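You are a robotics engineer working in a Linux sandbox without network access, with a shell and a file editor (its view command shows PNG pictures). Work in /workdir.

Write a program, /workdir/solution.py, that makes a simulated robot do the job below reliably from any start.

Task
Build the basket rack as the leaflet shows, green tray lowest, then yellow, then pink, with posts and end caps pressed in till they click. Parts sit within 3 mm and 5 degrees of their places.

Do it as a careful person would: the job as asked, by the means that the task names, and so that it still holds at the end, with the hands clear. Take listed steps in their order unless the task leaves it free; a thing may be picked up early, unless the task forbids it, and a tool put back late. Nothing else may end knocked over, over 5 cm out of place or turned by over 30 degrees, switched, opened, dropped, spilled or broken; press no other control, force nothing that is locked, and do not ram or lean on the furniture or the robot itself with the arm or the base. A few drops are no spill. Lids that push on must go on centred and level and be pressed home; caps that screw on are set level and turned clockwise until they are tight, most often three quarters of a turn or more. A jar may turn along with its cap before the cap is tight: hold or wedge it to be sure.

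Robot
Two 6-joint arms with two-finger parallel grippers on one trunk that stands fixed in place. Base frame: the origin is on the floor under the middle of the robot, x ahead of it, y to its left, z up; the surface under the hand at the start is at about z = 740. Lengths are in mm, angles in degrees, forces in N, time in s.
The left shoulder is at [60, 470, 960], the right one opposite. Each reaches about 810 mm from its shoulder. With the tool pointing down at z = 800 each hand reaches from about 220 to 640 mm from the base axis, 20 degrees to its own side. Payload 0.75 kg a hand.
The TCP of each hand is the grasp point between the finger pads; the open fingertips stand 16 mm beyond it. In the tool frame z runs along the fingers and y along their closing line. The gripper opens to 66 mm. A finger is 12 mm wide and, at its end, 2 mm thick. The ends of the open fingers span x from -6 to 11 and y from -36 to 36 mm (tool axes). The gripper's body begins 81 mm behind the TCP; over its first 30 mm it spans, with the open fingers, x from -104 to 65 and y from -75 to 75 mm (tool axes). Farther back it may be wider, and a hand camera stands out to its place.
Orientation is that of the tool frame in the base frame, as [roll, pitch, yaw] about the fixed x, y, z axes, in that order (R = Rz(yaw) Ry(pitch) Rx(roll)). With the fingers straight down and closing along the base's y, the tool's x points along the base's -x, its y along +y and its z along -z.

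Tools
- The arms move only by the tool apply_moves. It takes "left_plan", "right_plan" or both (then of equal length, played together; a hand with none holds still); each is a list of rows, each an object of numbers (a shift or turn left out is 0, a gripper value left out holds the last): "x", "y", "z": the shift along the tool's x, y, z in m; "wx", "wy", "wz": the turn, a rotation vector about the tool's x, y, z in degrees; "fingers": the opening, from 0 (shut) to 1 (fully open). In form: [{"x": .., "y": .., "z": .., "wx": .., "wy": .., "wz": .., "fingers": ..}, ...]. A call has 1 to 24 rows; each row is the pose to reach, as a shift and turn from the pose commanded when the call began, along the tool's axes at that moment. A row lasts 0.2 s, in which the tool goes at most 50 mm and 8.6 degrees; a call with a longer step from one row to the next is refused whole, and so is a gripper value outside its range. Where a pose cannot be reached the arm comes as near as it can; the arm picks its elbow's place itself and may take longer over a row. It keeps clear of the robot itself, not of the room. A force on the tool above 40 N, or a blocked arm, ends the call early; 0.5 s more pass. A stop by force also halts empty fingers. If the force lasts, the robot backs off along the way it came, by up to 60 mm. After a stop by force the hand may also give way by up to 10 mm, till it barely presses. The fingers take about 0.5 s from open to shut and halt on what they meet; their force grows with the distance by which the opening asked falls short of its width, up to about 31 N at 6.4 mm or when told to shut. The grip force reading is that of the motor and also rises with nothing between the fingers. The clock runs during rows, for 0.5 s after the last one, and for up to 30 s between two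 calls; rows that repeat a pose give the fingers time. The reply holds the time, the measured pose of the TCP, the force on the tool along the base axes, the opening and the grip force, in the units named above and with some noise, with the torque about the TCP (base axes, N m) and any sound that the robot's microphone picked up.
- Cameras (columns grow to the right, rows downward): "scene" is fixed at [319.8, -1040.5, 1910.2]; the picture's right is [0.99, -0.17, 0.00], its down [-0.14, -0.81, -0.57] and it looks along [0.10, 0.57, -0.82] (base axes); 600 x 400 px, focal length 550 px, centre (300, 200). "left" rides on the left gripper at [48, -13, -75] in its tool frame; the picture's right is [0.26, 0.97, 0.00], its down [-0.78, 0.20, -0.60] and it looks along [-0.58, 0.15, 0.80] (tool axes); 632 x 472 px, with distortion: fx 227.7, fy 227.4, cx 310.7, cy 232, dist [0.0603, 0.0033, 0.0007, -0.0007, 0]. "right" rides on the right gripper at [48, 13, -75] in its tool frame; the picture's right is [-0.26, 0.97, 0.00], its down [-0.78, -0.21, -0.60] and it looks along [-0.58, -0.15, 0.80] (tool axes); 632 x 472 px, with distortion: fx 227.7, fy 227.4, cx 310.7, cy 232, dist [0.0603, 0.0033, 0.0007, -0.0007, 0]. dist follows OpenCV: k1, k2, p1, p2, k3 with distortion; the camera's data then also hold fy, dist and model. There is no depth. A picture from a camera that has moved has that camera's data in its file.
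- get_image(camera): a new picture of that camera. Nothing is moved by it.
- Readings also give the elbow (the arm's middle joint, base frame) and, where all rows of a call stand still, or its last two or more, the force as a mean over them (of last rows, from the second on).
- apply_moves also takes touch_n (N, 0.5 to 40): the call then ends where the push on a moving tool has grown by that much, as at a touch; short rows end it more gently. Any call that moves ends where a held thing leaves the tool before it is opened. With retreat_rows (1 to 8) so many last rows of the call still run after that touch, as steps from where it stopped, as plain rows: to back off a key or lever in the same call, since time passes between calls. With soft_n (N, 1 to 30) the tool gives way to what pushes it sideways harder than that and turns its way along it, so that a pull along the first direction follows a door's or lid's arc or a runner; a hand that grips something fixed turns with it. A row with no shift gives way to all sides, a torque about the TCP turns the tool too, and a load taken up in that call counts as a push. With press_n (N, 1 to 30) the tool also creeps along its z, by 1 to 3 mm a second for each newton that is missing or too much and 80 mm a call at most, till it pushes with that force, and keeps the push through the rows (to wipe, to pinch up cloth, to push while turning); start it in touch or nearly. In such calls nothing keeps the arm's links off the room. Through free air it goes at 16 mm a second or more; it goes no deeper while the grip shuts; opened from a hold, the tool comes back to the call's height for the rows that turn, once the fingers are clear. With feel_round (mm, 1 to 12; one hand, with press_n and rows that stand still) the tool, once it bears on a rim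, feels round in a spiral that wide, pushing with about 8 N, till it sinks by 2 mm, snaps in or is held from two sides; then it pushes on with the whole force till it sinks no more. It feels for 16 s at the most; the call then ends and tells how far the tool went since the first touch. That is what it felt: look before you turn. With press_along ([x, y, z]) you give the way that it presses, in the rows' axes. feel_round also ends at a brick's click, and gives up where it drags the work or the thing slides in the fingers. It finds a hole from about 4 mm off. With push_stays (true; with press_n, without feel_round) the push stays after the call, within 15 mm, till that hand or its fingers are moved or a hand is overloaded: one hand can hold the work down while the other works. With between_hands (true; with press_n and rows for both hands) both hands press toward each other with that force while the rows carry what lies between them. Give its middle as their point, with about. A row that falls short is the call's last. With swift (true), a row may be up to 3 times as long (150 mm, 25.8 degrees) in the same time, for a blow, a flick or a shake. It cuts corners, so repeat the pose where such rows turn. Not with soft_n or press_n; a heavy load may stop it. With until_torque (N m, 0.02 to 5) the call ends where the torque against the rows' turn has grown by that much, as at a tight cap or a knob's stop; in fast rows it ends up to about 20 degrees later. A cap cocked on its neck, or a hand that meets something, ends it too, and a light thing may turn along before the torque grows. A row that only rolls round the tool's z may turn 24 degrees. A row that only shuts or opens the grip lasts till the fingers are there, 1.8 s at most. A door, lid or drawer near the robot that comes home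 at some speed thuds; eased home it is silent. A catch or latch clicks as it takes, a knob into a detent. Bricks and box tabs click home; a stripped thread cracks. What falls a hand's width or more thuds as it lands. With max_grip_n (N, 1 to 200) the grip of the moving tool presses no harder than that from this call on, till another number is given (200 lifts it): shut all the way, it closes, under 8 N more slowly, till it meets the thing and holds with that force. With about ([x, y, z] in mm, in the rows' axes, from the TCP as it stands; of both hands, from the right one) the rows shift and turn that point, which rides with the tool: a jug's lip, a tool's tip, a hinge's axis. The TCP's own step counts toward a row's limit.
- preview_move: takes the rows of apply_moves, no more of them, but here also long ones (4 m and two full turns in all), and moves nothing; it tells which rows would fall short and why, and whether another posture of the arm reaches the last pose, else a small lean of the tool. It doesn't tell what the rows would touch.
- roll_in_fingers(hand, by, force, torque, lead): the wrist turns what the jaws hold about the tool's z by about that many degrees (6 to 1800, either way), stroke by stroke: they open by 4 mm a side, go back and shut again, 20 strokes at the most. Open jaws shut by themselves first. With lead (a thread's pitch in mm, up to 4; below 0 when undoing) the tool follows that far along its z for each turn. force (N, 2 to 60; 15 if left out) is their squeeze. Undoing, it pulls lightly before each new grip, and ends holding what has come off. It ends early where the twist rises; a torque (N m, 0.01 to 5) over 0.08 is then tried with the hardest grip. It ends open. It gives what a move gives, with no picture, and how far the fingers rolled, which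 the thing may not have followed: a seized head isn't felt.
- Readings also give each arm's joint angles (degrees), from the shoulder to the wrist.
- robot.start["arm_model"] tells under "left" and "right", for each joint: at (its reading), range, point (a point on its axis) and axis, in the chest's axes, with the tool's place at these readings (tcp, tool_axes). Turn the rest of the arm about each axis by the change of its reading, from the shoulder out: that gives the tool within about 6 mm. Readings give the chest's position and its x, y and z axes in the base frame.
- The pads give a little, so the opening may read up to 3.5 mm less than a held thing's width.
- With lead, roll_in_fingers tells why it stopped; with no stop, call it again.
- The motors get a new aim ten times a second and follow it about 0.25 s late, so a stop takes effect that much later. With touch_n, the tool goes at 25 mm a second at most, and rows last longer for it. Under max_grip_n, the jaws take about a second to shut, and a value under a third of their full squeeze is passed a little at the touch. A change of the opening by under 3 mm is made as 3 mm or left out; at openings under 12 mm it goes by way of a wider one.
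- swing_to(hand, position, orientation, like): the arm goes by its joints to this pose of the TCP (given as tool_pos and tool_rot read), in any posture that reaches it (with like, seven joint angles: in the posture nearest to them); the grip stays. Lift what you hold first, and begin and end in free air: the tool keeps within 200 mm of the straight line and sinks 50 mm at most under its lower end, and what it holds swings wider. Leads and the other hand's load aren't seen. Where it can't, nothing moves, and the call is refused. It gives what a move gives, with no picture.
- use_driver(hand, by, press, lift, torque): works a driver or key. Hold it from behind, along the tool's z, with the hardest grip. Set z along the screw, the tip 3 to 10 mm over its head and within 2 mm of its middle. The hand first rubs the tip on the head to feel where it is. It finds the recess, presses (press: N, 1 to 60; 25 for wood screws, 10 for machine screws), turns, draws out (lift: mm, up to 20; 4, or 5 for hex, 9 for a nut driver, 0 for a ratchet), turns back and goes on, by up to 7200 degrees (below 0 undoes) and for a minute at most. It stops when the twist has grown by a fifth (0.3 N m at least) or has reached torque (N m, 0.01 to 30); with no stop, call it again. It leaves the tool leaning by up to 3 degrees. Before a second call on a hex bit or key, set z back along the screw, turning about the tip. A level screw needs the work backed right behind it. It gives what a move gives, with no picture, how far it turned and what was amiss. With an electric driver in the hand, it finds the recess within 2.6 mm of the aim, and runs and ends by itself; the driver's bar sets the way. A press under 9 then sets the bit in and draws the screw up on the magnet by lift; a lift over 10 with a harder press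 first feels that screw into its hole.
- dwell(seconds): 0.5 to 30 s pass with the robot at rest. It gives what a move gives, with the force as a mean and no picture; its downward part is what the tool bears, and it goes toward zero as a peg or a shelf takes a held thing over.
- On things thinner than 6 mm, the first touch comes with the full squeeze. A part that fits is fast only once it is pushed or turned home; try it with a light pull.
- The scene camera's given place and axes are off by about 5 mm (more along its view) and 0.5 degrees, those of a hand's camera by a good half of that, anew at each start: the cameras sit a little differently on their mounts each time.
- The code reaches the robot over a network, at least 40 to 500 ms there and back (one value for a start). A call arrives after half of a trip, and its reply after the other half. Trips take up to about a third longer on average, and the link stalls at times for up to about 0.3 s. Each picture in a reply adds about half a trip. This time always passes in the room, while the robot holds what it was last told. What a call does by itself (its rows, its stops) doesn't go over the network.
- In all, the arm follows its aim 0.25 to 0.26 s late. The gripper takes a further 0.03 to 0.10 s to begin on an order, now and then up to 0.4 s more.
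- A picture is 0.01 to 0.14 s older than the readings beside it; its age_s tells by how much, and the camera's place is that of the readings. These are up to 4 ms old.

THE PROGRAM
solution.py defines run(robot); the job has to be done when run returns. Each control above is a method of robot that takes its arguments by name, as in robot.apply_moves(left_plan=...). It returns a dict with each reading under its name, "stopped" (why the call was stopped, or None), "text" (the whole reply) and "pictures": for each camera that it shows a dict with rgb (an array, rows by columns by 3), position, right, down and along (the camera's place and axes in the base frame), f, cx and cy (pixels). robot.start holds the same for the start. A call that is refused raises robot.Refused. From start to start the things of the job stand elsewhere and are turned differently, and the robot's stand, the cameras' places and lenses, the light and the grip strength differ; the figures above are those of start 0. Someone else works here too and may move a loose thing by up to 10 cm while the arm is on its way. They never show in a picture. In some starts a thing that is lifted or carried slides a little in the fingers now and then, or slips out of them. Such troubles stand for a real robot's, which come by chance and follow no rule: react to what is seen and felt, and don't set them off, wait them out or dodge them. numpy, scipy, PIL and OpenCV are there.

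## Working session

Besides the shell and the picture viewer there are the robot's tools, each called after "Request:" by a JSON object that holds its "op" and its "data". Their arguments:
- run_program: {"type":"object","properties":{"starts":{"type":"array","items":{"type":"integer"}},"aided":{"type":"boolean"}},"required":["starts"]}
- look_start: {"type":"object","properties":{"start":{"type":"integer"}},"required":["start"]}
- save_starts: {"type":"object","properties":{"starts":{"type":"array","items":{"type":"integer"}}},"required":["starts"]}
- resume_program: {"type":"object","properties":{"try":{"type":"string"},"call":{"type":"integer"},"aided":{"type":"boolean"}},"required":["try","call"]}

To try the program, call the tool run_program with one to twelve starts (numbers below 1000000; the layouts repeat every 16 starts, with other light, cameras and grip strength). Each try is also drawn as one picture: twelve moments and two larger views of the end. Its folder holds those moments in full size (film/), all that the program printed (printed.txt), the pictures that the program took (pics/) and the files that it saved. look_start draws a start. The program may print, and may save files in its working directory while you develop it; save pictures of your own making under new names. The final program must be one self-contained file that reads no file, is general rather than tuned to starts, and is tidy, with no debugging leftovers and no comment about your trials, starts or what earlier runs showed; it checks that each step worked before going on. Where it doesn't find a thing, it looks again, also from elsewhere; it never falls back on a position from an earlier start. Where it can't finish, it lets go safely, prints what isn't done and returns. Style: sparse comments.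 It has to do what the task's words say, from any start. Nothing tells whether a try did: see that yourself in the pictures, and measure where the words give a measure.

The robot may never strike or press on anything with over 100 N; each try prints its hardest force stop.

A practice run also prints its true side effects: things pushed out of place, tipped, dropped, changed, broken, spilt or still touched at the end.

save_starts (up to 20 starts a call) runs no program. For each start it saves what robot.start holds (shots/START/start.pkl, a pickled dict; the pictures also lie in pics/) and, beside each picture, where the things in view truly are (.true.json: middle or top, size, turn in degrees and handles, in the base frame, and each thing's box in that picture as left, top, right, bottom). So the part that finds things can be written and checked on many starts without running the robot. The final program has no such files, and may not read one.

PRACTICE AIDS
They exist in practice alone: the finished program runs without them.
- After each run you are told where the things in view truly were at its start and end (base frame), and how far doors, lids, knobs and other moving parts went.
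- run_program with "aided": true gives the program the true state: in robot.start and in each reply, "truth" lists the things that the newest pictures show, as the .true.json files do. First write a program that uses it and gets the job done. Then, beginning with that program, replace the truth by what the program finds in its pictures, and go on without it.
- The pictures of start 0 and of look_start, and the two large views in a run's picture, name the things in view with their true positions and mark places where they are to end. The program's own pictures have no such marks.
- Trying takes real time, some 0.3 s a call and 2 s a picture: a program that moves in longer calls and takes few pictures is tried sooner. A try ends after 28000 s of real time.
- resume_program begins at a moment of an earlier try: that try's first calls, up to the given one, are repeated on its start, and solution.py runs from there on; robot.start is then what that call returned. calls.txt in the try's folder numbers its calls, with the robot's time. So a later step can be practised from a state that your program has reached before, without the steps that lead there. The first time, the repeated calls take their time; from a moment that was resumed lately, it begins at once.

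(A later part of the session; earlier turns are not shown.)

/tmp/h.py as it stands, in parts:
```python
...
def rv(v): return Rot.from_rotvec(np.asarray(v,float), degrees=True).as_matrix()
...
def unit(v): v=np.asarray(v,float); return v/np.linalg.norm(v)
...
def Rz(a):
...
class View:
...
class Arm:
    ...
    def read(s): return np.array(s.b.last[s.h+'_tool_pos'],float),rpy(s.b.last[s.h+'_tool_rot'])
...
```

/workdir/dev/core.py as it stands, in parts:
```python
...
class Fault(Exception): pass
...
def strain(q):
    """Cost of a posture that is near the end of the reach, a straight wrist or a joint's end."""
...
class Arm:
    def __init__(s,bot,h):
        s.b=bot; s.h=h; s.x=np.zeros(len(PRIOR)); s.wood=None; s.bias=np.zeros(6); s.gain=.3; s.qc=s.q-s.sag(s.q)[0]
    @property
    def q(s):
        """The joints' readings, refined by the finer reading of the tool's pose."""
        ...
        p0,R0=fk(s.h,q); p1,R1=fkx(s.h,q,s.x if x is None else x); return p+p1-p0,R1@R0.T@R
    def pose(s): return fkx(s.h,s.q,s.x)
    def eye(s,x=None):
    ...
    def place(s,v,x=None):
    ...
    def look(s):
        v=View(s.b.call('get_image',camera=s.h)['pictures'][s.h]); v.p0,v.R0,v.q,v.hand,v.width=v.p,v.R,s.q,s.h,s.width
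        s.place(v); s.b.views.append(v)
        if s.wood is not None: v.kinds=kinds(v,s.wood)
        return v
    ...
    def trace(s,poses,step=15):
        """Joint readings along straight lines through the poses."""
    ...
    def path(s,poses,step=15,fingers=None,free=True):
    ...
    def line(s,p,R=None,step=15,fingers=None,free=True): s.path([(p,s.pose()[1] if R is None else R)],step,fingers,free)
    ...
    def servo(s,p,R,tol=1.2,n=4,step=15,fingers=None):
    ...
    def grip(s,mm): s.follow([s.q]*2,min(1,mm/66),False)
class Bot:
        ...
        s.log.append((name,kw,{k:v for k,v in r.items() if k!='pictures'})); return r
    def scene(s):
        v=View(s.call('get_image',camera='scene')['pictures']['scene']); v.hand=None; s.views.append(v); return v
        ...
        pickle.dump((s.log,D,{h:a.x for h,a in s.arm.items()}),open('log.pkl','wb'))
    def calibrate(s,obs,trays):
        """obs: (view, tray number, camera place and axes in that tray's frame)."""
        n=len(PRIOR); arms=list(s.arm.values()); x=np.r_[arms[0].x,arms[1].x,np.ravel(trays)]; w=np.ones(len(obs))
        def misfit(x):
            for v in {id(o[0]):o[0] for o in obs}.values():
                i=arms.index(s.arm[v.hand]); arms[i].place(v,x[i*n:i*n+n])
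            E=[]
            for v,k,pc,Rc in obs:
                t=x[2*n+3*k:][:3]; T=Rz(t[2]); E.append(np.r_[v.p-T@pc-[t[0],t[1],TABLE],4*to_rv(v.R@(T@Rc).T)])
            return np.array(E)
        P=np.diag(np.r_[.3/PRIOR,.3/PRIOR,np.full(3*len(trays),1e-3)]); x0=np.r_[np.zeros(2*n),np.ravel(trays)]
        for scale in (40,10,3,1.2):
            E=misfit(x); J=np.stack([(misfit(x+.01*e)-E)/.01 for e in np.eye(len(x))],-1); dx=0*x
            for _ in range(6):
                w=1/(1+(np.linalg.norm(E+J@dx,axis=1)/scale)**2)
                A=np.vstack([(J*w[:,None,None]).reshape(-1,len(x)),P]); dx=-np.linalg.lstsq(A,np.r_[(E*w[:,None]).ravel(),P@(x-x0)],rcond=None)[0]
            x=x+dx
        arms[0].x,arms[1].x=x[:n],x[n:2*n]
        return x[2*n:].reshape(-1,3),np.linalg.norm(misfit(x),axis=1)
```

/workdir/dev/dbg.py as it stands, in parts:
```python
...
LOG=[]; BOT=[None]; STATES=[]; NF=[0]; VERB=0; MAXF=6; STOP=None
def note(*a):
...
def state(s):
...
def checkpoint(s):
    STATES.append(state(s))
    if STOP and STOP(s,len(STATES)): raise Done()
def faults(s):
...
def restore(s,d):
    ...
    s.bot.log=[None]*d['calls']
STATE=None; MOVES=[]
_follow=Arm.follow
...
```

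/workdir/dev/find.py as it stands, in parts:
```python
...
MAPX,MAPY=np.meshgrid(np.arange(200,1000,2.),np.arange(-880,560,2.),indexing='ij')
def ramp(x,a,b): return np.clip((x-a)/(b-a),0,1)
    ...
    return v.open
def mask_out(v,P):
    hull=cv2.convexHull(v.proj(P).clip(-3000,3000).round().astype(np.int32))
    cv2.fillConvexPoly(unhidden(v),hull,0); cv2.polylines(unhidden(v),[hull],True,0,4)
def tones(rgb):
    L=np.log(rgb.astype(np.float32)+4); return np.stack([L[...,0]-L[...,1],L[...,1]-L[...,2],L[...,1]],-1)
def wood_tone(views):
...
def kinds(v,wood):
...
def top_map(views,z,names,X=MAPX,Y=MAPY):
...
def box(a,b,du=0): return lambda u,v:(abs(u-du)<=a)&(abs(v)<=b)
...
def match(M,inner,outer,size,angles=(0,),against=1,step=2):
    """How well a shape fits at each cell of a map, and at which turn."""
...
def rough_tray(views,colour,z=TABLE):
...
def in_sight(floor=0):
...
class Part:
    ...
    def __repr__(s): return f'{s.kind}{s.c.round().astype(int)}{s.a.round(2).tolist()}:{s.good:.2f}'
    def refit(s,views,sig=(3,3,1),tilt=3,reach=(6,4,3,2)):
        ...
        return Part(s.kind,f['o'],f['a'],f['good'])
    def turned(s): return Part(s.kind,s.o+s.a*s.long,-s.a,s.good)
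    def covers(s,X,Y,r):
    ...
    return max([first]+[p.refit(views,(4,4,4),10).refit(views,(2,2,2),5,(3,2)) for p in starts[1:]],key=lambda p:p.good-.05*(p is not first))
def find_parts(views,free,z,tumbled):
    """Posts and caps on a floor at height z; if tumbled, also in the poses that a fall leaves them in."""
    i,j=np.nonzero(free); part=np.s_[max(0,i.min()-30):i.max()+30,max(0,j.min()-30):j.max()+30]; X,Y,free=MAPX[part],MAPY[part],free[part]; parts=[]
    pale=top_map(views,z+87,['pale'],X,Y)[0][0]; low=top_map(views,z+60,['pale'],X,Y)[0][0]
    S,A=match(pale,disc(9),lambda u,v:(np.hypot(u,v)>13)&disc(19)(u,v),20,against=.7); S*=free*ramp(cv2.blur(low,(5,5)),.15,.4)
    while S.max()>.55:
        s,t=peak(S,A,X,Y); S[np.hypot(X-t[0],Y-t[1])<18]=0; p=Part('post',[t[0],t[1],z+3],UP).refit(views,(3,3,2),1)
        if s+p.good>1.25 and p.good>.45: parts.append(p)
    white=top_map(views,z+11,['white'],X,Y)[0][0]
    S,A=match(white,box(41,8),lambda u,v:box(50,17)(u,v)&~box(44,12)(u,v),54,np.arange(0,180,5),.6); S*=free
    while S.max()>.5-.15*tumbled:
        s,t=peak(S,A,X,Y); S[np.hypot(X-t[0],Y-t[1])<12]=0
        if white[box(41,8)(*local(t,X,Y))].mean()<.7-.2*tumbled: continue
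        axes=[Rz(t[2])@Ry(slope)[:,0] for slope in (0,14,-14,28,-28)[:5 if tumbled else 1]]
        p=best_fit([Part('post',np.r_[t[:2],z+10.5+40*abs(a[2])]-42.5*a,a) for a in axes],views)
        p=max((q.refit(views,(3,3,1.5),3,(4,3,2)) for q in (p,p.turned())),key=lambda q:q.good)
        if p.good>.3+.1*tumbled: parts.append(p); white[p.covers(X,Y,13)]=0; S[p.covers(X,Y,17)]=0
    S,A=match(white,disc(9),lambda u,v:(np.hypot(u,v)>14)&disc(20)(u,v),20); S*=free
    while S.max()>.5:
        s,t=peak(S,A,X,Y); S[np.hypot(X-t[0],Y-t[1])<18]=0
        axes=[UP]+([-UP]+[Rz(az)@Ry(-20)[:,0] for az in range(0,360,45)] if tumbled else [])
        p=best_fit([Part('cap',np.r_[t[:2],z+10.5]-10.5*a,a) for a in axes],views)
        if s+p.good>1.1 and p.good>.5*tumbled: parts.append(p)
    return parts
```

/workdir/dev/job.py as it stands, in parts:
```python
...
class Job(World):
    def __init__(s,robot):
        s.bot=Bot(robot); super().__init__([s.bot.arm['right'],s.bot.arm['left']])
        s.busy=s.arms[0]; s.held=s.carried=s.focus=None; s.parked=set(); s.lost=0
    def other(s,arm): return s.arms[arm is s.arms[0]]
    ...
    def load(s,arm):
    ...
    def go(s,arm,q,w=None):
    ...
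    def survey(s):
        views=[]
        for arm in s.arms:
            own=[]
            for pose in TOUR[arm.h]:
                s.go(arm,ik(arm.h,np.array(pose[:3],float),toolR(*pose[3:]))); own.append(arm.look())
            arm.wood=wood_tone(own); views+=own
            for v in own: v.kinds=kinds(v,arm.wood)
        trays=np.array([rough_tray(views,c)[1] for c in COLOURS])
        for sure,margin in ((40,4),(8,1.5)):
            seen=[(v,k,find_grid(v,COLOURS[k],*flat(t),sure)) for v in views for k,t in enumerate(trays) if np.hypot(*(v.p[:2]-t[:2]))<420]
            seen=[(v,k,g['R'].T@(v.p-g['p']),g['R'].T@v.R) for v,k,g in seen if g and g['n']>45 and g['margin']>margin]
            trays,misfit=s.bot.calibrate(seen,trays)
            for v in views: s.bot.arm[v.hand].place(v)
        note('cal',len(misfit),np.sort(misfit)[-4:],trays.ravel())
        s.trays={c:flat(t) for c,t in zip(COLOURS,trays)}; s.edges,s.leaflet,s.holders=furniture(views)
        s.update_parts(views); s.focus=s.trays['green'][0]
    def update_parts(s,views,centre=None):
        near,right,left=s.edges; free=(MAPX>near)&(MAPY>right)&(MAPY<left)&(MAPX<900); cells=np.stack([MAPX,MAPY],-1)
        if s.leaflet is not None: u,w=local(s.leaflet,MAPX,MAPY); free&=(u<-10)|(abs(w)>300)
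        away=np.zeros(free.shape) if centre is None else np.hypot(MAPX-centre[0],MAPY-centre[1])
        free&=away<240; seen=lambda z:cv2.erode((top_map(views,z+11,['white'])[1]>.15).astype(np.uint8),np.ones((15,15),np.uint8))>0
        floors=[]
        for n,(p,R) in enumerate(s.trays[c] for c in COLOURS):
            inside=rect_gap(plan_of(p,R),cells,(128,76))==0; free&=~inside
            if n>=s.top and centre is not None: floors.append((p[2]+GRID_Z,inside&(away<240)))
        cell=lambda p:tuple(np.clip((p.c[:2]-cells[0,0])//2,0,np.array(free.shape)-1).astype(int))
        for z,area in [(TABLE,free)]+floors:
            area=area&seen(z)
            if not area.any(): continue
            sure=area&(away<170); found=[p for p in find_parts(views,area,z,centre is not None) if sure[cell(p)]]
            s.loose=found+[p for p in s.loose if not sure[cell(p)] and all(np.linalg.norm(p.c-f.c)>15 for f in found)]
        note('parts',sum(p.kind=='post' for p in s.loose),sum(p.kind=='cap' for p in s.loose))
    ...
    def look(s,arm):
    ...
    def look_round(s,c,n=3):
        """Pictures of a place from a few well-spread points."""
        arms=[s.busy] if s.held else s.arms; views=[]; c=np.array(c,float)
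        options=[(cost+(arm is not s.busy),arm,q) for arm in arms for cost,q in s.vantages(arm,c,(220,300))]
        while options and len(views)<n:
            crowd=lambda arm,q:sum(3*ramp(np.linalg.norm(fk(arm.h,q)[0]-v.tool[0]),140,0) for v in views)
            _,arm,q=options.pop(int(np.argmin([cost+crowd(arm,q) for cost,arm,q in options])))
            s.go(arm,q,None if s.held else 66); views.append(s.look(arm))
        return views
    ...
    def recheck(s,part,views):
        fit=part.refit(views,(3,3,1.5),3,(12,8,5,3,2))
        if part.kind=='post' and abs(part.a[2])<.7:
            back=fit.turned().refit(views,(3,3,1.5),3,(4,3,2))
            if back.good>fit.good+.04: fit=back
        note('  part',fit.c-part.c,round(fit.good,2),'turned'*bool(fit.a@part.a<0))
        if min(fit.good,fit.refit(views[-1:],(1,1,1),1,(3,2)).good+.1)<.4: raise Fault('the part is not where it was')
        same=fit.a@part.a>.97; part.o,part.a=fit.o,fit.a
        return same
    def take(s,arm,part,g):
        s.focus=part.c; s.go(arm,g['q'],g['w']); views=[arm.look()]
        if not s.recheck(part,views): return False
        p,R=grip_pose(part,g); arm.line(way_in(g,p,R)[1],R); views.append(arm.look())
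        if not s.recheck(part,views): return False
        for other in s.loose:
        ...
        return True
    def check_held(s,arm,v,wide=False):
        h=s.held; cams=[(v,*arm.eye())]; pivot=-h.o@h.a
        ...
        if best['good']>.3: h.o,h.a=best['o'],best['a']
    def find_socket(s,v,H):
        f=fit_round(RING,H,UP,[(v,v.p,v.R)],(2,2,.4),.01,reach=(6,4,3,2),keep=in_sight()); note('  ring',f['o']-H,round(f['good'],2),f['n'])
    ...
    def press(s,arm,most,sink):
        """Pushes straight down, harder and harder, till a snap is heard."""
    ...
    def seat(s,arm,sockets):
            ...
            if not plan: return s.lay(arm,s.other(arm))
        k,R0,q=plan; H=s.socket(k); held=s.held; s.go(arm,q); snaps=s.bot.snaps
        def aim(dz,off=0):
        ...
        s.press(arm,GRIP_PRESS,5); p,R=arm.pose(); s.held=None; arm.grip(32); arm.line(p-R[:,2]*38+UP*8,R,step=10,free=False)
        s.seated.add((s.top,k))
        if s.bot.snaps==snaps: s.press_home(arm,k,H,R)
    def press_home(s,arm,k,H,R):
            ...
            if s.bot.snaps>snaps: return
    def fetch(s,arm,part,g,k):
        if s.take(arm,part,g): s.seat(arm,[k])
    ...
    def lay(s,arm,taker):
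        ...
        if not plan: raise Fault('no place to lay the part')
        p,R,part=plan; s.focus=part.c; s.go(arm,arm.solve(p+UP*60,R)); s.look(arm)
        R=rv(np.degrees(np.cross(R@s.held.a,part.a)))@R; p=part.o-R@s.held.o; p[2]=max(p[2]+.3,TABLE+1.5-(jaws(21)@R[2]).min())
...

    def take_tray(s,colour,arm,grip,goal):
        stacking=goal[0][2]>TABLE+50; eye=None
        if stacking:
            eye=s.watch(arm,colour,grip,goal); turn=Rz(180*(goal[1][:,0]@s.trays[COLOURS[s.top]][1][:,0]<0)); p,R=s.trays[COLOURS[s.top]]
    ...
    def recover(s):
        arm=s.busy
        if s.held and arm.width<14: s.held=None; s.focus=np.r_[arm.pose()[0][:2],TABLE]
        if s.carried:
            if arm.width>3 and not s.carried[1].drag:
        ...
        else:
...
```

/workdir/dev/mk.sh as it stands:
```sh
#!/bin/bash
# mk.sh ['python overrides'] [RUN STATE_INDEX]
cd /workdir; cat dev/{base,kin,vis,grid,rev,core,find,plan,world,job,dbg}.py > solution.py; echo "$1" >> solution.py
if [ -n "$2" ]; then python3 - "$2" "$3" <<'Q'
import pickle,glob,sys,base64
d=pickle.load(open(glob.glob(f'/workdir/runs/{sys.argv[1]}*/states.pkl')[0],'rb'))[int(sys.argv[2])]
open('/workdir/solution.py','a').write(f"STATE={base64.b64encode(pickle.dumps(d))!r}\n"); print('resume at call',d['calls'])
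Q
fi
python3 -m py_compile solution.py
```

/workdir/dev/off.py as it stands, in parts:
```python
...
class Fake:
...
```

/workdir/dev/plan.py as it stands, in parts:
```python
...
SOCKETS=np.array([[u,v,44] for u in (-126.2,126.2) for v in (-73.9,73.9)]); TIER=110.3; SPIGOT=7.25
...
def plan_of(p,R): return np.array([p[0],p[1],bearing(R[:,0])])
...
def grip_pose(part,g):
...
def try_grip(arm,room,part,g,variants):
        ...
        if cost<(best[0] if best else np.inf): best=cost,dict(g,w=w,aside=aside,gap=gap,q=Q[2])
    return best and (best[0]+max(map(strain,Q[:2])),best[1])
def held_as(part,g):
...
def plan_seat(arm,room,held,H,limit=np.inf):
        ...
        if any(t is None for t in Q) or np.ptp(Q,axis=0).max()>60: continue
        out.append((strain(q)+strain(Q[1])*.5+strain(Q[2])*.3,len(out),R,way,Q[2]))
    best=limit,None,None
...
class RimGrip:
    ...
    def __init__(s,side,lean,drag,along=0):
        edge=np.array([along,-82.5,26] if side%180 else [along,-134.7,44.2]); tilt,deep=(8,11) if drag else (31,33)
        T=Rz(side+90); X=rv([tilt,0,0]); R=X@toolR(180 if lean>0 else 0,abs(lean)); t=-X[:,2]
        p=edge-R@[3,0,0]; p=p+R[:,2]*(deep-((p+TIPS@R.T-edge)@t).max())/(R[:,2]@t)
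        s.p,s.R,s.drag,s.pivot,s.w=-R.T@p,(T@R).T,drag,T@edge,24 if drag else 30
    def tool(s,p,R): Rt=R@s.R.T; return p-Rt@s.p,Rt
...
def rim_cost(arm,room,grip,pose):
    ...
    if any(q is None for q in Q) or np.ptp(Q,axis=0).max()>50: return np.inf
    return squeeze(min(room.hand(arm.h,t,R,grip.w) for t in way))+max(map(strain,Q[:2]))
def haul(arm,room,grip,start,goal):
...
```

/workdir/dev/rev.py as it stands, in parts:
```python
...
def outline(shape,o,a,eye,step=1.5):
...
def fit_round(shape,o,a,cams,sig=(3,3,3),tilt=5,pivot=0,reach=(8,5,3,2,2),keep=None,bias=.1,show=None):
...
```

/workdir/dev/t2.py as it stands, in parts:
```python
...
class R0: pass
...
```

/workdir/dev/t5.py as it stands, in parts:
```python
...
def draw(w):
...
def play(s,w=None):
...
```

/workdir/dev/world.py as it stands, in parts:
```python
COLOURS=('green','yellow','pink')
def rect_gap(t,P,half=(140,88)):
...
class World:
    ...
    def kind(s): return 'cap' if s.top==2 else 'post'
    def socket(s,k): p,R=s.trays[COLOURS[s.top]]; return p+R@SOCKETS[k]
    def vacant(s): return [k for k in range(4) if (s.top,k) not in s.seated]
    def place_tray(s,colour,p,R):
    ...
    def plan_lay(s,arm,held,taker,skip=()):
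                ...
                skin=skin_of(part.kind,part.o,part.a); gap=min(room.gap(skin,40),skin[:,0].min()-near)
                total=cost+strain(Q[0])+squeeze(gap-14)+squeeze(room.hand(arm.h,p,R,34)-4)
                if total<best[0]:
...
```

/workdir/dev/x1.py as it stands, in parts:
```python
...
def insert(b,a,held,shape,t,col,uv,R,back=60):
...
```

View /workdir/v/a.png

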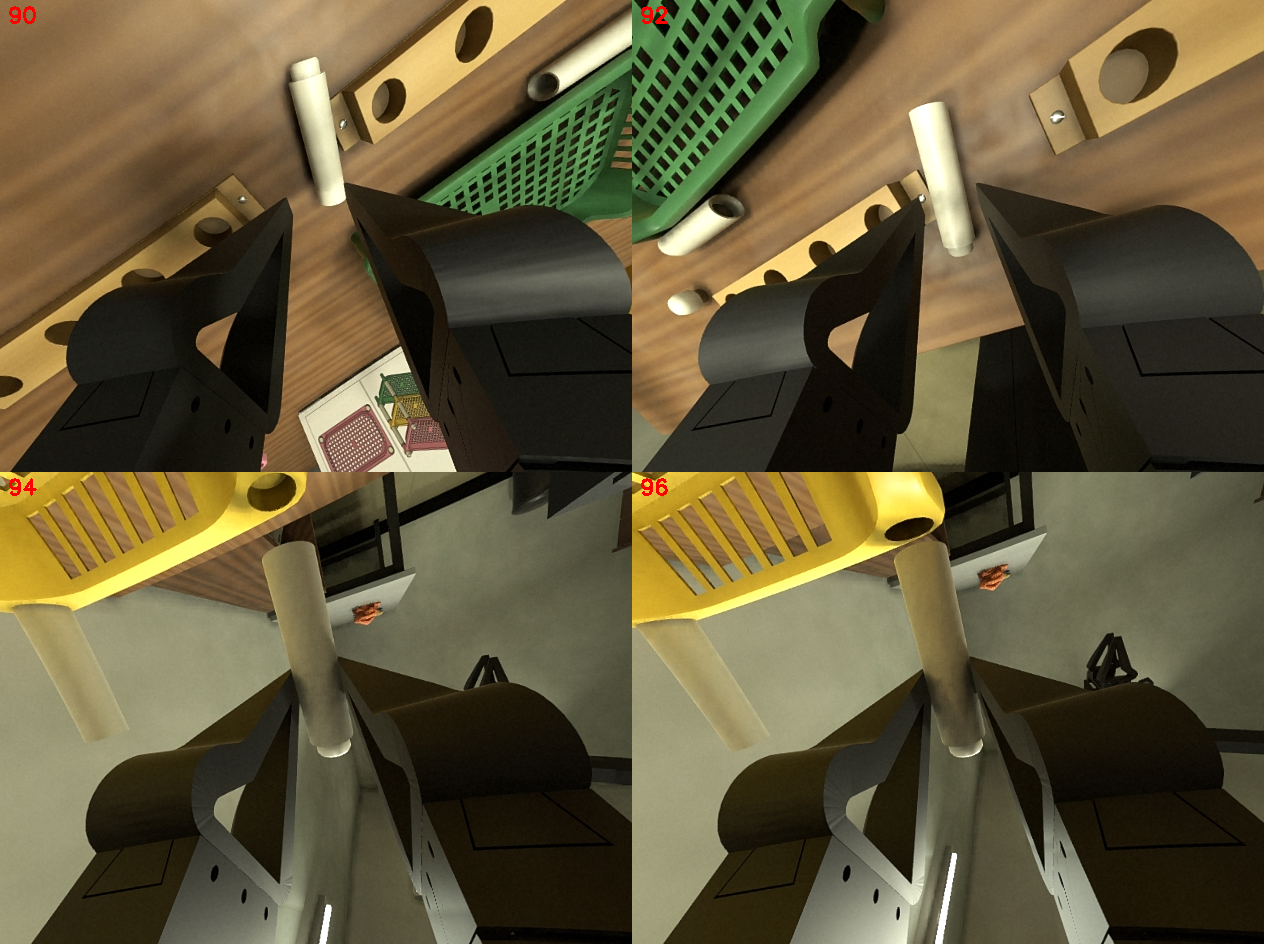

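```bash
cd /workdir; python3 - <<'E'
import sys; sys.path.insert(0,'dev'); from ed import *
# memory
sub('core',"s.place(v); s.b.views.append(v)","s.place(v); s.b.keep(v)")
cut('core',"    def scene(s):","    def calibrate(","")
sub('dbg',"STATE=None; MOVES=[]",'''cv2.setNumThreads(1)
def pack(v): return v if isinstance(v,dict) else {k:(cv2.imencode('.png',x)[1] if k=='rgb' else x) for k,x in v.__dict__.items() if k not in ('hue','tint','kinds','open')}
def keep(s,v):
    s.views.append(v)
    if len(s.views)>20 or STATE: s.views[:-1]=[pack(t) for t in s.views[:-1]]
def save(s): pickle.dump((s.log,[pack(v) for v in s.views],{h:a.x for h,a in s.arm.items()}),open('log.pkl','wb'))
Bot.keep=keep; Bot.save=save
STATE=None; MOVES=[]''')
sub('dbg',"    STATES.append(state(s))\n","    STATES.append(state(s)); open('notes.txt','w').write('\\n'.join(LOG)+'\\n')\n")
# polarity
sub('find',"    def turned(s):",'''    def settle(s,views,wide=False):
        """The best fit of a lying post, either way round, from starts along and beside it."""
        starts=[s.a*d+np.cross(s.a,UP)*e for d in ((0,7,-7,14,-14) if wide else (0,7,-7)) for e in ((0,9,-9) if wide else (0,))]
        return max((Part(s.kind,p.o+d,p.a).refit(views,(3,3,1.5),3+3*wide) for p in (s,s.turned()) for d in starts),key=lambda p:p.good)
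    def turned(s):''')
sub('find',"        p=max((q.refit(views,(3,3,1.5),3,(4,3,2)) for q in (p,p.turned())),key=lambda q:q.good)\n","        p=p.settle(views)\n")
cut('job',"        if part.kind=='post' and abs(part.a[2])<.7:\n            back","        note('  part'","""        if part.kind=='post' and abs(part.a[2])<.7:
            fit=fit.settle(views)
            if fit.good<.7: fit=max(fit,part.settle(views,True),key=lambda p:p.good)
""")
sub('job',"same=fit.a@part.a>.97;","same=fit.a@part.a>.97 and np.linalg.norm(fit.c-part.c)<8;")
cut('job',"    def check_held(","    def find_socket(",'''    def check_held(s,arm,v):
        h=s.held; cams=[(v,*arm.eye())]; pivot=-h.o@h.a; c=h.o+pivot*h.a; side=np.cross(h.a,[0,1,0])
        if arm.width<14: raise Fault('the part has left the fingers')
        fit=lambda o,a:fit_round(h.shape,o,a,cams,(2,.7,2),3,pivot,keep=in_sight(-1e9),bias=.15); worth=lambda f:f['good']+.5*f['ends']
        best=fit(h.o,h.a)
        if worth(best)<(1.15 if h.kind=='post' else .9):
            note('  held poor',round(best['good'],2),round(best['ends'],2))
            starts=[(c+h.a*d+side*e-rv([0,t,0])@h.a*pivot,rv([0,t,0])@h.a) for d in (0,-5,5,-11,11) for e in (0,-4,4) for t in (0,-10,10)]
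            best=max([best]+[fit(*t) for t in starts],key=lambda f:worth(f)-.05*(f is not best))
            if h.kind=='post':
                back=max((fit(best['o']+best['a']*(h.long+d),-best['a']) for d in (0,7,-7)),key=worth)
                if worth(back)>worth(best)+.15: best=back
        note('  held',best['o']-h.o,round(np.degrees(np.linalg.norm(best['a']-h.a)),1),round(best['good'],2),round(best['ends'],2))
        turned=best['a']@h.a<0
        if best['good']>.3: h.o,h.a=best['o'],best['a']
        if turned: raise Fault('the post is the wrong way round')
''')
# finder masks
sub('job',"        floors=[]\n","""        floors=[]; upright=np.ones(free.shape,bool) if s.leaflet is None else (u<-130)|(abs(w)>300)
        for v in views:
            for part in s.fitted(): mask_out(v,outline(part.shape,part.o,UP,v.p)[0])
""")
sub('job',"inside=rect_gap(plan_of(p,R),cells,(128,76))==0; free&=~inside","gap=rect_gap(plan_of(p,R),cells,(128,76)); inside=gap==0; free&=~inside; upright&=gap>20")
sub('job',"find_parts(views,area,z,centre is not None)","find_parts(views,area,upright,z,centre is not None)")
sub('find',"def find_parts(views,free,z,tumbled):","def find_parts(views,free,upright,z,tumbled):")
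sub('find',"X,Y,free=MAPX[part],MAPY[part],free[part]; parts=[]","X,Y,free,upright=(M[part] for M in (MAPX,MAPY,free,upright)); parts=[]")
sub('find',"S*=free*ramp(cv2.blur","S*=free*upright*ramp(cv2.blur")
sub('find',"    white=top_map(views,z+11,['white'],X,Y)[0][0]\n    S,A=match(white,box(41,8)","""    if tumbled:
        for v in views:
            for p in parts: mask_out(v,outline(p.shape,p.o,p.a,v.p)[0])
    white=top_map(views,z+11,['white'],X,Y)[0][0]
    S,A=match(white,box(41,8)""")
sub('find',"def mask_out(v,P):\n","def mask_out(v,P):\n    P=P[(P-v.p)@v.R[:,2]>10]\n    if len(P)<3: return\n")
sub('world',"    def vacant(s):","    def fitted(s): return [Part('cap' if n==2 else 'post',s.trays[COLOURS[n]][0]+s.trays[COLOURS[n]][1]@SOCKETS[k]-UP*SPIGOT,UP) for n,k in s.seated]\n    def vacant(s):")
# rim
sub('plan',"[along,-134.7,44.2])","[along,-134.7+2*drag,44.2])")
sub('plan',"T@edge,24 if drag else 30","T@edge,27 if drag else 30")
# regret
sub('core',"s.bias=np.zeros(6); s.gain=.3;","s.bias=np.zeros(6); s.gain=.3; s.mishaps=[];")
sub('core',"    def pose(s):",'''    def regret(s,p,R):
        """Cost of a pose like those at which something has gone wrong."""
        return sum(1.5*(np.trace(R.T@Rf)>2.75)+.4 for pf,Rf in s.mishaps if np.linalg.norm(p-pf)<35)
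    def pose(s):''')
sub('plan',"return best and (best[0]+max(map(strain,Q[:2])),best[1])","return best and (best[0]+max(map(strain,Q[:2]))+arm.regret(p,R),best[1])")
sub('plan',"strain(Q[2])*.3,len(out)","strain(Q[2])*.3+arm.regret(way[0],R),len(out)")
sub('plan',"for t in way))+max(map(strain,Q[:2]))","for t in way))+max(map(strain,Q[:2]))+arm.regret(way[0],R)")
sub('world',"total=cost+strain(Q[0])+","total=cost+strain(Q[0])+arm.regret(p,R)+")
sub('job',"s.held=s.carried=s.focus=None;","s.held=s.carried=s.focus=s.intent=None; s.dice=np.random.default_rng(0);")
sub('job',"s.focus=part.c; s.go(arm,g['q']","s.focus=part.c; s.intent=arm,grip_pose(part,g); s.go(arm,g['q']")
sub('job',"k,R0,q=plan; H=s.socket(k); held=s.held;","k,R0,q=plan; H=s.socket(k); held=s.held; s.intent=arm,(H-R0@held.o,R0);")
sub('job',"p,R,part=plan; s.focus=part.c;","p,R,part=plan; s.focus=part.c; s.intent=arm,(p,R);")
sub('job',"        stacking=goal[0][2]>TABLE+50; eye=None\n","        stacking=goal[0][2]>TABLE+50; eye=None; s.intent=arm,grip.tool(*s.trays[colour])\n")
sub('job',"        arm=s.busy\n        if s.held and arm.width<14","        arm=s.busy\n        if s.intent: s.intent[0].mishaps.append(s.intent[1]); s.intent=None\n        if s.held and arm.width<14")
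sub('job',"options=[(cost+(arm is not s.busy),arm,q)","options=[(cost+(arm is not s.busy)+.5*s.dice.random(),arm,q)")
# seated only on a click
cut('job',"        s.seated.add((s.top,k))\n","    def fetch(",'''        for _ in range(3):
            if s.bot.snaps==snaps: s.press_home(arm,s.standing(arm,held.kind,H),R)
        if s.bot.snaps==snaps: s.loose.append(s.standing(arm,held.kind,H)); raise Fault('the part does not click')
        s.seated.add((s.top,k))
    def standing(s,arm,kind,H):
        v=arm.look(); shape=Part(kind,H,UP).shape
        f=fit_round(shape,H-UP*6,UP,[(v,v.p,v.R)],(.7,.7,1.5),3,keep=in_sight(H[2]+1)); note('  stands',f['o']-H,np.degrees(f['a'][:2]),round(f['good'],2))
        if f['good']<.3: raise Fault('the part has left its socket')
        return Part(kind,f['o'],f['a'])
    def press_home(s,arm,part,R):
        """Presses a part that stands in its socket on its top, with shut fingers."""
        corner=TIPS[(TIPS@R[2]).argmin()]; depth=5 if part.kind=='post' else 0; back=arm.pose()[0]
        p=part.o+part.a*part.long+unit(R[:,2]*[1,1,0])*depth*.5-R@corner; above=np.r_[back[:2],p[2]+14]
        arm.line(above,R); arm.grip(0); arm.servo(p+UP*8,R,tol=1,n=3); arm.servo(p+UP*2,R,n=2,step=4); arm.line(p-UP*(depth+1.5),R,step=2,free=False)
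        note('  touch',arm.pose()[0]-p,arm.force); s.press(arm,32,8); arm.line(p+UP*14,R,step=6,free=False); arm.line(above,R); arm.grip(32); arm.line(back,R)
''')
E
dev/mk.sh 'MAXF=6'; cat dev/t2.py | head -30; cat dev/all.py
```

```text
exec(open('dev/all.py').read())
import sys
COLS=('green','yellow','pink')
class R0: pass
for s in map(int,sys.argv[1:]):
    V=prep(s); r=R0(); r.start=sv(s)[0][0][2]; b=Bot(r); t0=time.time()
    for v in V: b.arm[v.hand].place(v)
    trays=np.array([rough_tray(V,c)[1] for c in COLS]); first=trays.copy()
    for sure in (40,8):
        obs=[]
        for v in V:
            for k,t in enumerate(trays):
                if np.hypot(*(v.p[:2]-t[:2]))>420: continue
                g=find_grid(v,COLS[k],np.r_[t[:2],TABLE],Rz(t[2]),sure)
                if g and g['n']>45 and g['margin']>(4 if sure>10 else 1.5): obs.append((v,k,g['R'].T@(v.p-g['p']),g['R'].T@v.R))
        trays,E=b.calibrate(obs,trays)
        for v in V: b.arm[v.hand].place(v)
        print(s,len(E),np.sort(E)[-4:].round(1),end=' ')
    T=[t for t in truth(s) if t['name'] in ('rack post','end cap')]; ed,lf,ho=furniture(V)
    u,w=local(lf,MAPX,MAPY); free=(MAPX>ed[0])&(MAPY>ed[1])&(MAPY<ed[2])&~((u>-10)&(abs(w)<300))&(MAPX<900)
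    P=find_parts(V,free); C=np.array([t['centre'] for t in T]); out=[]; used=set()
    D=[(p.c-C)[np.linalg.norm(p.c-C,axis=1).argmin()] for p in P]; off=np.median(D,0)*[1,1,0]
    for p in P:
        k=np.linalg.norm(p.c-off-C,axis=1).argmin(); e=p.c-off-C[k]; ok=np.linalg.norm(e)<9 and (T[k]['name'][-3:]==p.kind[-3:])
        if ok: used.add(k)
        if not ok or p.good<.6 or getattr(p,'m',1)<.06: out.append(('' if ok else '!!')+f'{p}{p.s:.2f} {getattr(p,"m",1):.2f}')
    print(round(time.time()-t0,1),off.round(),np.array(ho).ravel().astype(int),*out[:4],'MISS',len(T)-len(used))
for _f in ('base','kin','vis','grid','core'): exec(open(f'/workdir/dev/{_f}.py').read())
import sys; sys.path.insert(0,'/workdir/dev'); from mont import mont
np.set_printoptions(precision=2,suppress=True,linewidth=170)
def load(run):
    import glob
    log,vs,X=pickle.load(open(glob.glob(f'/workdir/runs/{run}*/log.pkl')[0],'rb'))[:3]
    V=[]
    for d in vs:
        v=View.__new__(View); v.__dict__.update(d); v.rgb=cv2.imdecode(v.rgb,1); V.append(v)
    return log,V,X
exec(open('/workdir/dev/rev.py').read()); exec(open('/workdir/dev/find.py').read())
def overlay(v,data,k=4,pad=15,gain=1.5):
    u,n,d,w=data; lo=np.maximum(u.min(0)-pad,0).astype(int); hi=np.minimum(u.max(0)+pad,[v.w,v.h]).astype(int)
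    im=cv2.resize(np.clip(v.rgb[lo[1]:hi[1],lo[0]:hi[0]]*gain,0,255).astype(np.uint8),None,fx=k,fy=k,interpolation=cv2.INTER_CUBIC)
    for a,b,c,e in zip(u,n,d,w):
        p=(a-lo+.5)*k-.5; cv2.circle(im,tuple(np.round(p).astype(int).tolist()),1,(0,0,255),-1)
        if e>0: p=(a+b*c-lo+.5)*k-.5; cv2.circle(im,tuple(np.round(p).astype(int).tolist()),1,(255,0,0) if abs(c)>.8 else (0,255,0),-1)
    return im
def sv(s): return load(('012' if s<8 else '013')+f'_start{s}/.'[:-2]) if s!=1 else load('012_start1')
def truth(s):
    import json,glob
    T={}
    for n,kw,r in sv(s)[0]:
        t=r.get('truth') or []
        for x in (t['things'] if isinstance(t,dict) else t): T[x['name'],tuple(np.round(x['centre']))]=x
    return list(T.values())
def prep(s):
    log,V,X=sv(s); V=[v for v in V if v.hand]
    for h in ('left','right'):
        w=wood_tone([v for v in V if v.hand==h])
        for v in V:
            if v.hand==h: v.kinds=kinds(v,w)
    return V
def show(M): return np.ascontiguousarray((np.clip(M,0,1)*255).astype(np.uint8)[::-1,::-1])
```

```bash
cd /workdir && python3 - <<'E'
import sys; sys.path.insert(0,'dev'); from ed import *
if 'def study' not in open('dev/job.py').read():
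    sub('job',"        trays=np.array([rough_tray(views,c)[1] for c in COLOURS])\n","        s.study(views)\n    def study(s,views):\n        trays=np.array([rough_tray(views,c)[1] for c in COLOURS])\n")
E
dev/mk.sh 'MAXF=6'; cat > dev/t6.py <<'E'
import sys; sys.path.insert(0,'/workdir/dev')
from off import *
import time
for n in map(int,sys.argv[1:]):
    L,D,X=pickle.load(open(f"/workdir/runs/{'012' if n<8 else '013'}_start{n}/log.pkl",'rb'))[:3]; T={}
    for _,kw,r in L:
        t=r.get('truth') or []
        for x in (t['things'] if isinstance(t,dict) else t): T[x['name'],tuple(np.round(x['centre']))]=x
    T=[t for t in T.values() if t['name'] in ('rack post','end cap')]; r=Fake(); r.start=L[0][2]; j=Job(r); S.BOT[0]=j.bot; V=[]
    for d in D:
        if not d['hand']: continue
        v=View.__new__(View); v.__dict__.update(d); v.rgb=cv2.imdecode(v.rgb,1); j.bot.arm[v.hand].place(v); V.append(v)
    for a in j.arms:
        a.wood=wood_tone([v for v in V if v.hand==a.h])
        for v in V:
            if v.hand==a.h: v.kinds=kinds(v,a.wood)
    t0=time.time(); j.study(V); P=j.loose; C=np.array([t['centre'] for t in T]); out=[]; used=set()
    off=np.median([(p.c-C)[np.linalg.norm(p.c-C,axis=1).argmin()] for p in P],0)*[1,1,0]
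    for p in P:
        k=np.linalg.norm(p.c-off-C,axis=1).argmin(); e=p.c-off-C[k]; ok=np.linalg.norm(e)<9 and T[k]['name'][-3:]==p.kind[-3:]
        if ok: used.add(k)
        yaw=[v for kk,v in T[k].items() if 'turn' in kk or 'yaw' in kk][0]; back=ok and p.kind=='post' and abs(p.a[2])<.7 and p.a@Rz(yaw)[:,0]>0
        if not ok or p.good<.6 or back or np.linalg.norm(e)>4: out.append(('' if ok else '!!')+'BACK'*bool(back)+f'{p} e{e}')
    print(n,round(time.time()-t0,1),*out[:4],'MISS',len(T)-len(used),flush=True)
    pickle.dump(state(j),open(f'/workdir/dev/w{n}.pkl','wb'))
E
export OMP_NUM_THREADS=1; (python3 dev/t6.py 0 1 2 3 4 5 6 7 > /tmp/o1 2>&1 &  python3 dev/t6.py 8 9 10 11 12 13 14 15 > /tmp/o2 2>&1; wait); cat /tmp/o1 /tmp/o2 | cut -c1-260
```

```text
0 11.9 MISS 0
1 9.9 BACKpost[ 352 -199  750][-0.92, 0.4, 0.0]:0.82 e[0.3 0.  0.2] MISS 0
2 8.8 MISS 0
3 10.3 BACKpost[ 421 -147  751][-0.94, 0.33, 0.0]:0.91 e[-0.4 -0.5 -0.1] cap[ 528 -650  751][0.0, 0.0, 1.0]:0.55 e[ 5.3 -0.   0.8] cap[ 345 -588  751][0.01, 0.02, 1.0]:0.77 e[ 5.1 -2.1  0.9] cap[416 183 751][0.01, -0.0, 1.0]:0.83 e[-4.7  0.7  0.7] MISS 0
4 8.7 MISS 0
5 8.6 BACKpost[ 413 -169  750][-0.81, 0.59, -0.0]:0.84 e[-0.3 -0.1  0.5] MISS 0
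6 9.6 MISS 0
7 9.8 MISS 0
8 11.8 BACKpost[ 387 -446  750][0.84, -0.55, -0.01]:0.88 e[ 1.5 -1.  -0. ] MISS 0
9 10.2 BACKpost[ 405 -164  751][-0.83, -0.56, -0.0]:0.84 e[-0.3  0.4  0.7] MISS 0
10 9.1 BACKpost[406 131 751][1.0, -0.09, 0.0]:0.83 e[-1.9  0.5 -0.3] BACKpost[ 435 -420  754][1.0, 0.0, -0.08]:0.78 e[ 1.5 -0.6  0.2] MISS 0
11 10.9 BACKpost[ 380 -165  751][-0.81, 0.59, -0.0]:0.79 e[-0.   0.1 -0.3] MISS 0
12 9.2 post[ 317 -125  750][0.21, 0.98, 0.0]:0.57 e[ 0.8  0.1 -0.7] BACKpost[ 363 -197  751][0.9, 0.43, 0.02]:0.82 e[ 0.7 -0.5  1. ] MISS 0
13 8.4 BACKpost[456 184 751][-0.96, 0.26, 0.0]:0.72 e[ 1.1 -0.1 -0.4] BACKpost[ 450 -107  751][0.98, -0.22, 0.0]:0.84 e[ 0.2 -0.2  0.3] MISS 0
14 9.7 MISS 0
15 9.7 post[ 410 -343  786][-0.01, -0.01, 1.0]:0.58 e[-0.2 -0.7  0.2] post[ 431 -444  753][0.98, -0.18, -0.01]:0.58 e[-1.1  0.8  1.8] BACKpost[458  82 751][0.33, 0.94, -0.07]:0.44 e[ 2.8 -1.8 -0.4] BACKpost[ 399 -155  751][0.86, 0.51, -0.01]:0.65 e[-0.1  0.   
```

```bash
cd /workdir && sed -i 's/p.a@Rz(yaw)\[:,0\]>0$/p.a@Rz(yaw)[:,0]>.5/' dev/t6.py && export OMP_NUM_THREADS=1; (python3 dev/t6.py 1 3 5 8 9 > /tmp/o1 2>&1 &  python3 dev/t6.py 10 11 12 13 15 > /tmp/o2 2>&1; wait); cat /tmp/o1 /tmp/o2 | grep -o -E "^[0-9]+ |BACK[^e]*|MISS.*" | tr '\n' ' '; cat dev/t5.py dev/t5.sh
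```

```text
1  MISS 0 3  MISS 0 5  MISS 0 8  MISS 0 9  MISS 0 10  MISS 0 11  MISS 0 12  MISS 0 13  MISS 0 15  BACKpost[458  82 751][0.33, 0.94, -0.07]:0.44  MISS 1 exec(open('dev/all.py').read())
for _f in ('plan','world'): exec(open(f'/workdir/dev/{_f}.py').read())
W=pickle.load(open('dev/worlds.pkl','rb'))
class R0: pass
def world(s):
    d=W[s]; r=R0(); r.start=d['start']; b=Bot(r)
    for h in b.arm: b.arm[h].x=d['x'][h]
    w=World(list(b.arm.values())); w.trays={c:flat(t) for c,t in zip(COLOURS,d['trays'])}; w.edges,w.leaflet,w.holders=d['edges'],d['leaflet'],d['holders']
    w.loose=[Part(*p) for p in d['parts']]; return w
def draw(w):
    im=np.full((800,1300,3),235,np.uint8); px=lambda P:np.round(np.column_stack([500-P[:,1],1000-P[:,0]])).astype(np.int32)
    def poly(t,half,col,th=2): cv2.polylines(im,[px(np.array([[-1,-1],[1,-1],[1,1],[-1,1]])*half@Rz(t[2])[:2,:2].T+t[:2])],True,col,th)
    for c,col in zip(COLOURS,((0,160,0),(220,180,0),(230,80,160))): poly(plan_of(*w.trays[c]),(140,88),col,4)
    for t in w.holders: poly(t,(100,17),(150,100,50))
    poly(w.leaflet+np.r_[Rz(w.leaflet[2])[:2,0]*100,0],(100,210),(90,90,90)); n,r,l=w.edges; poly(np.array([n+350,(r+l)/2,0]),(350,(l-r)/2),(0,0,0))
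    if w.site is not None: poly(w.site,(140,88),(0,0,255),1)
    for p in w.loose:
        a=px(np.array([p.o+p.a*8,p.o+p.a*(p.long-8)])); cv2.line(im,a[0].tolist(),a[1].tolist(),(0,0,200) if p.kind=='cap' else (60,60,60),20); cv2.circle(im,a[0].tolist(),5,(255,0,0),-1)
    return im
def play(s,w=None):
    w=w or world(s); out=[]; t0=time.time(); I=lambda c:'%d,%d'%tuple(c[:2])
    for step in range(24):
        m=w.next_move()
        if not m: break
        if m[0]=='take_tray':
            _,c,arm,grip,goal=m; drag=grip.drag; out.append(f"{c[0].upper()}{arm.h[0]}{'D' if drag else ''}>{I(goal[0])}")
            if goal[0][2]>TABLE+50: w.top+=1; w.trays[c]=flat(plan_of(*w.trays[COLOURS[w.top-1]]),TABLE+TIER*w.top)
            else: w.trays[c]=goal
        else:
            _,arm,part,g,k=m; held=held_as(part,g); w.loose.remove(part); tag=f"{arm.h[0]}{part.kind[0] if part.a[2]>.7 else 'L'}{g['lean']}{'f'*g['flip']}"+(f"[{g['gap']:.0f}]" if g['gap']<4 else '')
            if m[0]=='relay': p=w.plan_lay(arm,held,k)[1][2]; w.loose.append(p); out.append(f"R{tag}({I(part.c)}>{I(p.c)})")
            else:
                c,(k,R,q)=w.plan_socket(arm,held,[k],w.room()); w.seated.add((w.top,k)); out.append(tag+(f':{c:.1f}' if c>1.5 else ''))
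                if not route(arm,w.room(),g['q'],q,21,skin_of(held.kind,held.o,held.a)): out.append('NOROUTE')
    print(s,'OK' if len(w.seated)==12 else 'FAIL',round(time.time()-t0),*out,flush=True); return w
if __name__=='__main__':
    for s in map(int,sys.argv[1:]): play(s)
export OMP_NUM_THREADS=1 OPENBLAS_NUM_THREADS=1; cd /workdir; (timeout 560 python3 dev/t5.py 0 1 2 3 4 5 6 7 > /tmp/a.txt 2>&1 &  timeout 560 python3 dev/t5.py 8 9 10 11 12 13 14 15 > /tmp/b.txt 2>&1; wait); cat /tmp/a.txt /tmp/b.txt | cut -c1-260
```

```bash
cd /workdir && python3 - <<'E'
s=open('dev/t5.py').read(); i=s.index('def draw')
s='''import sys; sys.path.insert(0,'/workdir/dev')
from off import *
import time
def world(n):
    r=Fake(); r.start=pickle.load(open(f"/workdir/runs/{'012' if n<8 else '013'}_start{n}/log.pkl",'rb'))[0][0][2]
    j=Job(r); restore(j,pickle.load(open(f'/workdir/dev/w{n}.pkl','rb'))); return j
'''+s[i:]
open('dev/t5.py','w').write(s)
E
bash dev/t5.sh; grep ^15 /tmp/o2 | cut -c1-400
```

```text
0 OK 6 YlD>590,272 RrL68[4](460,-98>427,-678) GrD>570,-30 lp45 rL60 lp45 rL60 Yl>570,-30 lL68 rp45 rp55 rL60 Pr>570,-30 lc55 rc45 lc45 rc45
1 OK 5 YlD>609,222 GrD>510,-100 lp45 lp45 rp45 rp45 Yl>510,-100 lL68 rp45 rL60 rL60 Pr>510,-100 lc55 lc45 rc45 rc45
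2 OK 12 YlD>587,290 Rrc25(510,-23>440,-678) GrD>580,-10 lp45 rL60[2] lp45 rp45 Yl>580,-10 lp45 rL50 rp55:2.7 rL112f PrD>594,-518 Pr>580,-10 lc55 rc55 Rrc45(441,-451>350,2) lc45 rc45
3 OK 5 YlD>616,294 GrD>600,0 rL60 lp55 rp45 lp45 Yl>600,0 rp55 lL90 rL60 rL68:2.3 Pr>600,0 rc55 lc55 rc45 lc45
4 OK 12 YlD>616,284 GrD>600,-10 lp45 rL68 lp45 rp45 Yl>600,-10 RrL90(360,-249>348,-18) lL60 rL60 rL68:1.6 rL112 PrD>604,-548 Pr>600,-10 lc55 rc55 lc45 rc45
5 OK 3 YlD>598,293 GrD>570,-10 lp45 rp45 lp45 rp45 Yl>570,-10 lp45 rp45 rL60:1.6 rL68 Pr>570,-10 lc55 rc45 lc45 rc45
6 OK 5 YlD>569,289 GrD>560,-20 lp45 rL68 lp45 rL50 Yl>560,-20 lL60 rp45 rp55:1.6 rL60 Pr>560,-20 lc55 rc45 lc45 rc45
7 OK 7 YlD>570,285 RrL60[2](438,-134>378,-678) GrD>560,-10 lp45 rL60 lp45 rp45 Yl>560,-10 lp45 rp45 rL60[2] rL68[0] Pr>560,-10 lc45 rc45 lc45 rc45
8 OK 6 YlD>565,292 GrD>580,-10 lp45 rp45 lp45 rp45 Yl>580,-10 lL60 rL68 rL68 rL60 Pr>580,-10 lc55 rc55 lc45 rc45
9 OK 6 YlD>583,279 GrD>570,-20 lp45 rL90[-1]:3.0 lp45 rp45 Yl>570,-20 lL60 rp45 rL68 rL60 PrD>613,-428 Pr>570,-20 lc55 rc45 lc45 rc45
10 OK 5 YlD>566,280 GrD>560,-20 lL68[2] rp45 lp45 rp45 Yl>560,-20 lp45 rp45 rL68 rL60[2] Pr>560,-20 lc45 rc45 lc45 rc45
11 OK 6 YlD>602,293 GrD>590,-10 lp45 rL60 lL50f[1] rp45 Yl>590,-10 lL50[3] rp45 rp55:3.7 lL90f:1.5 Pr>590,-10 lc55 rc55 lc45 rc45
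12 OK 9 YlD>556,240 GrD>530,-70 lL60[-1] rL60[4] lL60 rp45 Yl>530,-70 lL68 rL50 rp45 rL68[2] Pr>530,-70 lc55 rc45 lc45 rc45
13 FAIL 15 YlD>622,305 Gr>600,0 rL60 lp45 RrL112[2](425,-296>428,-630) rL60 lp45 Yl>600,0 rp55 lL68[3] rp45 rL90f
14 OK 9 YlD>587,289 GrD>590,-10 lp45 rp45 lp45 rL60 Yl>590,-10 lL90 rL68 rL68 rL50[4] PrD>620,-523 Pr>590,-10 lc55 rc55 lc45 rc45
15 FAIL 4 YlD>596,285 GrD>580,-20 lL68[3] rL60 lp45 rp45 Yl>580,-20 lL68f rp45 rL90f
15 11.2 post[ 410 -343  786][-0.01, -0.01, 1.0]:0.58 e[-0.2 -0.7  0.2] post[ 431 -444  753][0.98, -0.18, -0.01]:0.58 e[-1.1  0.8  1.8] BACKpost[458  82 751][0.33, 0.94, -0.07]:0.44 e[ 2.8 -1.8 -0.4] post[357 -86 750][-0.42, 0.91, -0.03]:0.54 e[ 0.4  1.  -0.6] MISS 1
```

```bash
cd /workdir && cat > /tmp/a.py <<'E'
import sys; sys.path.insert(0,'/workdir/dev')
from t5 import *
w=world(13); a=draw(w); play(13,w); b=draw(w); print(w.edges,w.loose,[plan_of(*t) for t in w.trays.values()])
w=world(15); c=draw(w); print(w.loose)
L,D,X=pickle.load(open('runs/013_start15/log.pkl','rb'))[:3]
for i in (4,13):
  d=cv2.imdecode(D[i]['rgb'],1)
T={}
for _,kw,r in L:
    t=r.get('truth') or []
    for x in (t['things'] if isinstance(t,dict) else t): T[x['name'],tuple(np.round(x['centre']))]=x
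print([(k[1]) for k in T if 'post' in k[0]].__repr__().replace('np.float64',''))
R=lambda im:cv2.resize(im,(650,400),interpolation=cv2.INTER_AREA)
cv2.imwrite('v/a.png',np.vstack([np.hstack([R(a),R(b)]),np.hstack([R(c),R(d)])])[...,::-1])
E
python3 /tmp/a.py | cut -c1-700
```

```text
13 FAIL 14 YlD>622,305 Gr>600,0 rL60 lp45 RrL112[2](425,-296>428,-630) rL60 lp45 Yl>600,0 rp55 lL68[3] rp45 rL90f
(np.float64(348.0), np.float64(-710.0), np.float64(486.0)) [cap[391 242 751][0.0, -0.0, 1.0]:1.00, cap[ 540 -408  751][-0.01, 0.03, 1.0]:1.00, cap[ 479 -466  751][-0.01, 0.03, 1.0]:1.00, cap[453 207 751][-0.0, -0.0, 1.0]:1.00] [array([600.,   0.,  90.]), array([600.,   0.,  90.]), array([ 792.4, -428.8,   88.1])]
[post[412  13 786][0.01, -0.01, 1.0]:1.00, post[ 410 -343  786][-0.01, -0.01, 1.0]:1.00, post[ 411 -287  784][-0.03, -0.0, 1.0]:1.00, post[ 431 -444  753][0.98, -0.18, -0.01]:1.00, post[458  82 751][0.33, 0.94, -0.07]:1.00, post[ 399 -155  751][0.86, 0.51, -0.01]:1.00, post[357 -86 750][-0.42, 0.91, -0.03]:1.00, cap[ 360 -567  750][0.01, 0.01, 1.0]:1.00, cap[ 404 -490  751][-0.02, 0.02, 1.0]:1.00, cap[395 149 751][0.03, 0.01, 1.0]:1.00, cap[457 218 751][-0.01, -0.01, 1.0]:1.00]
[((457.0), (88.0), (751.0)), ((412.0), (17.0), (786.0)), ((358.0), (-83.0), (751.0)), ((412.0), (-93.0), (786.0)), ((401.0), (-151.0), (750.0)), ((412.0), (-283.0), (786.0)), ((412.0), (-338.0), (786.0)), ((434.0), (-440.0), (751.0))]
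```

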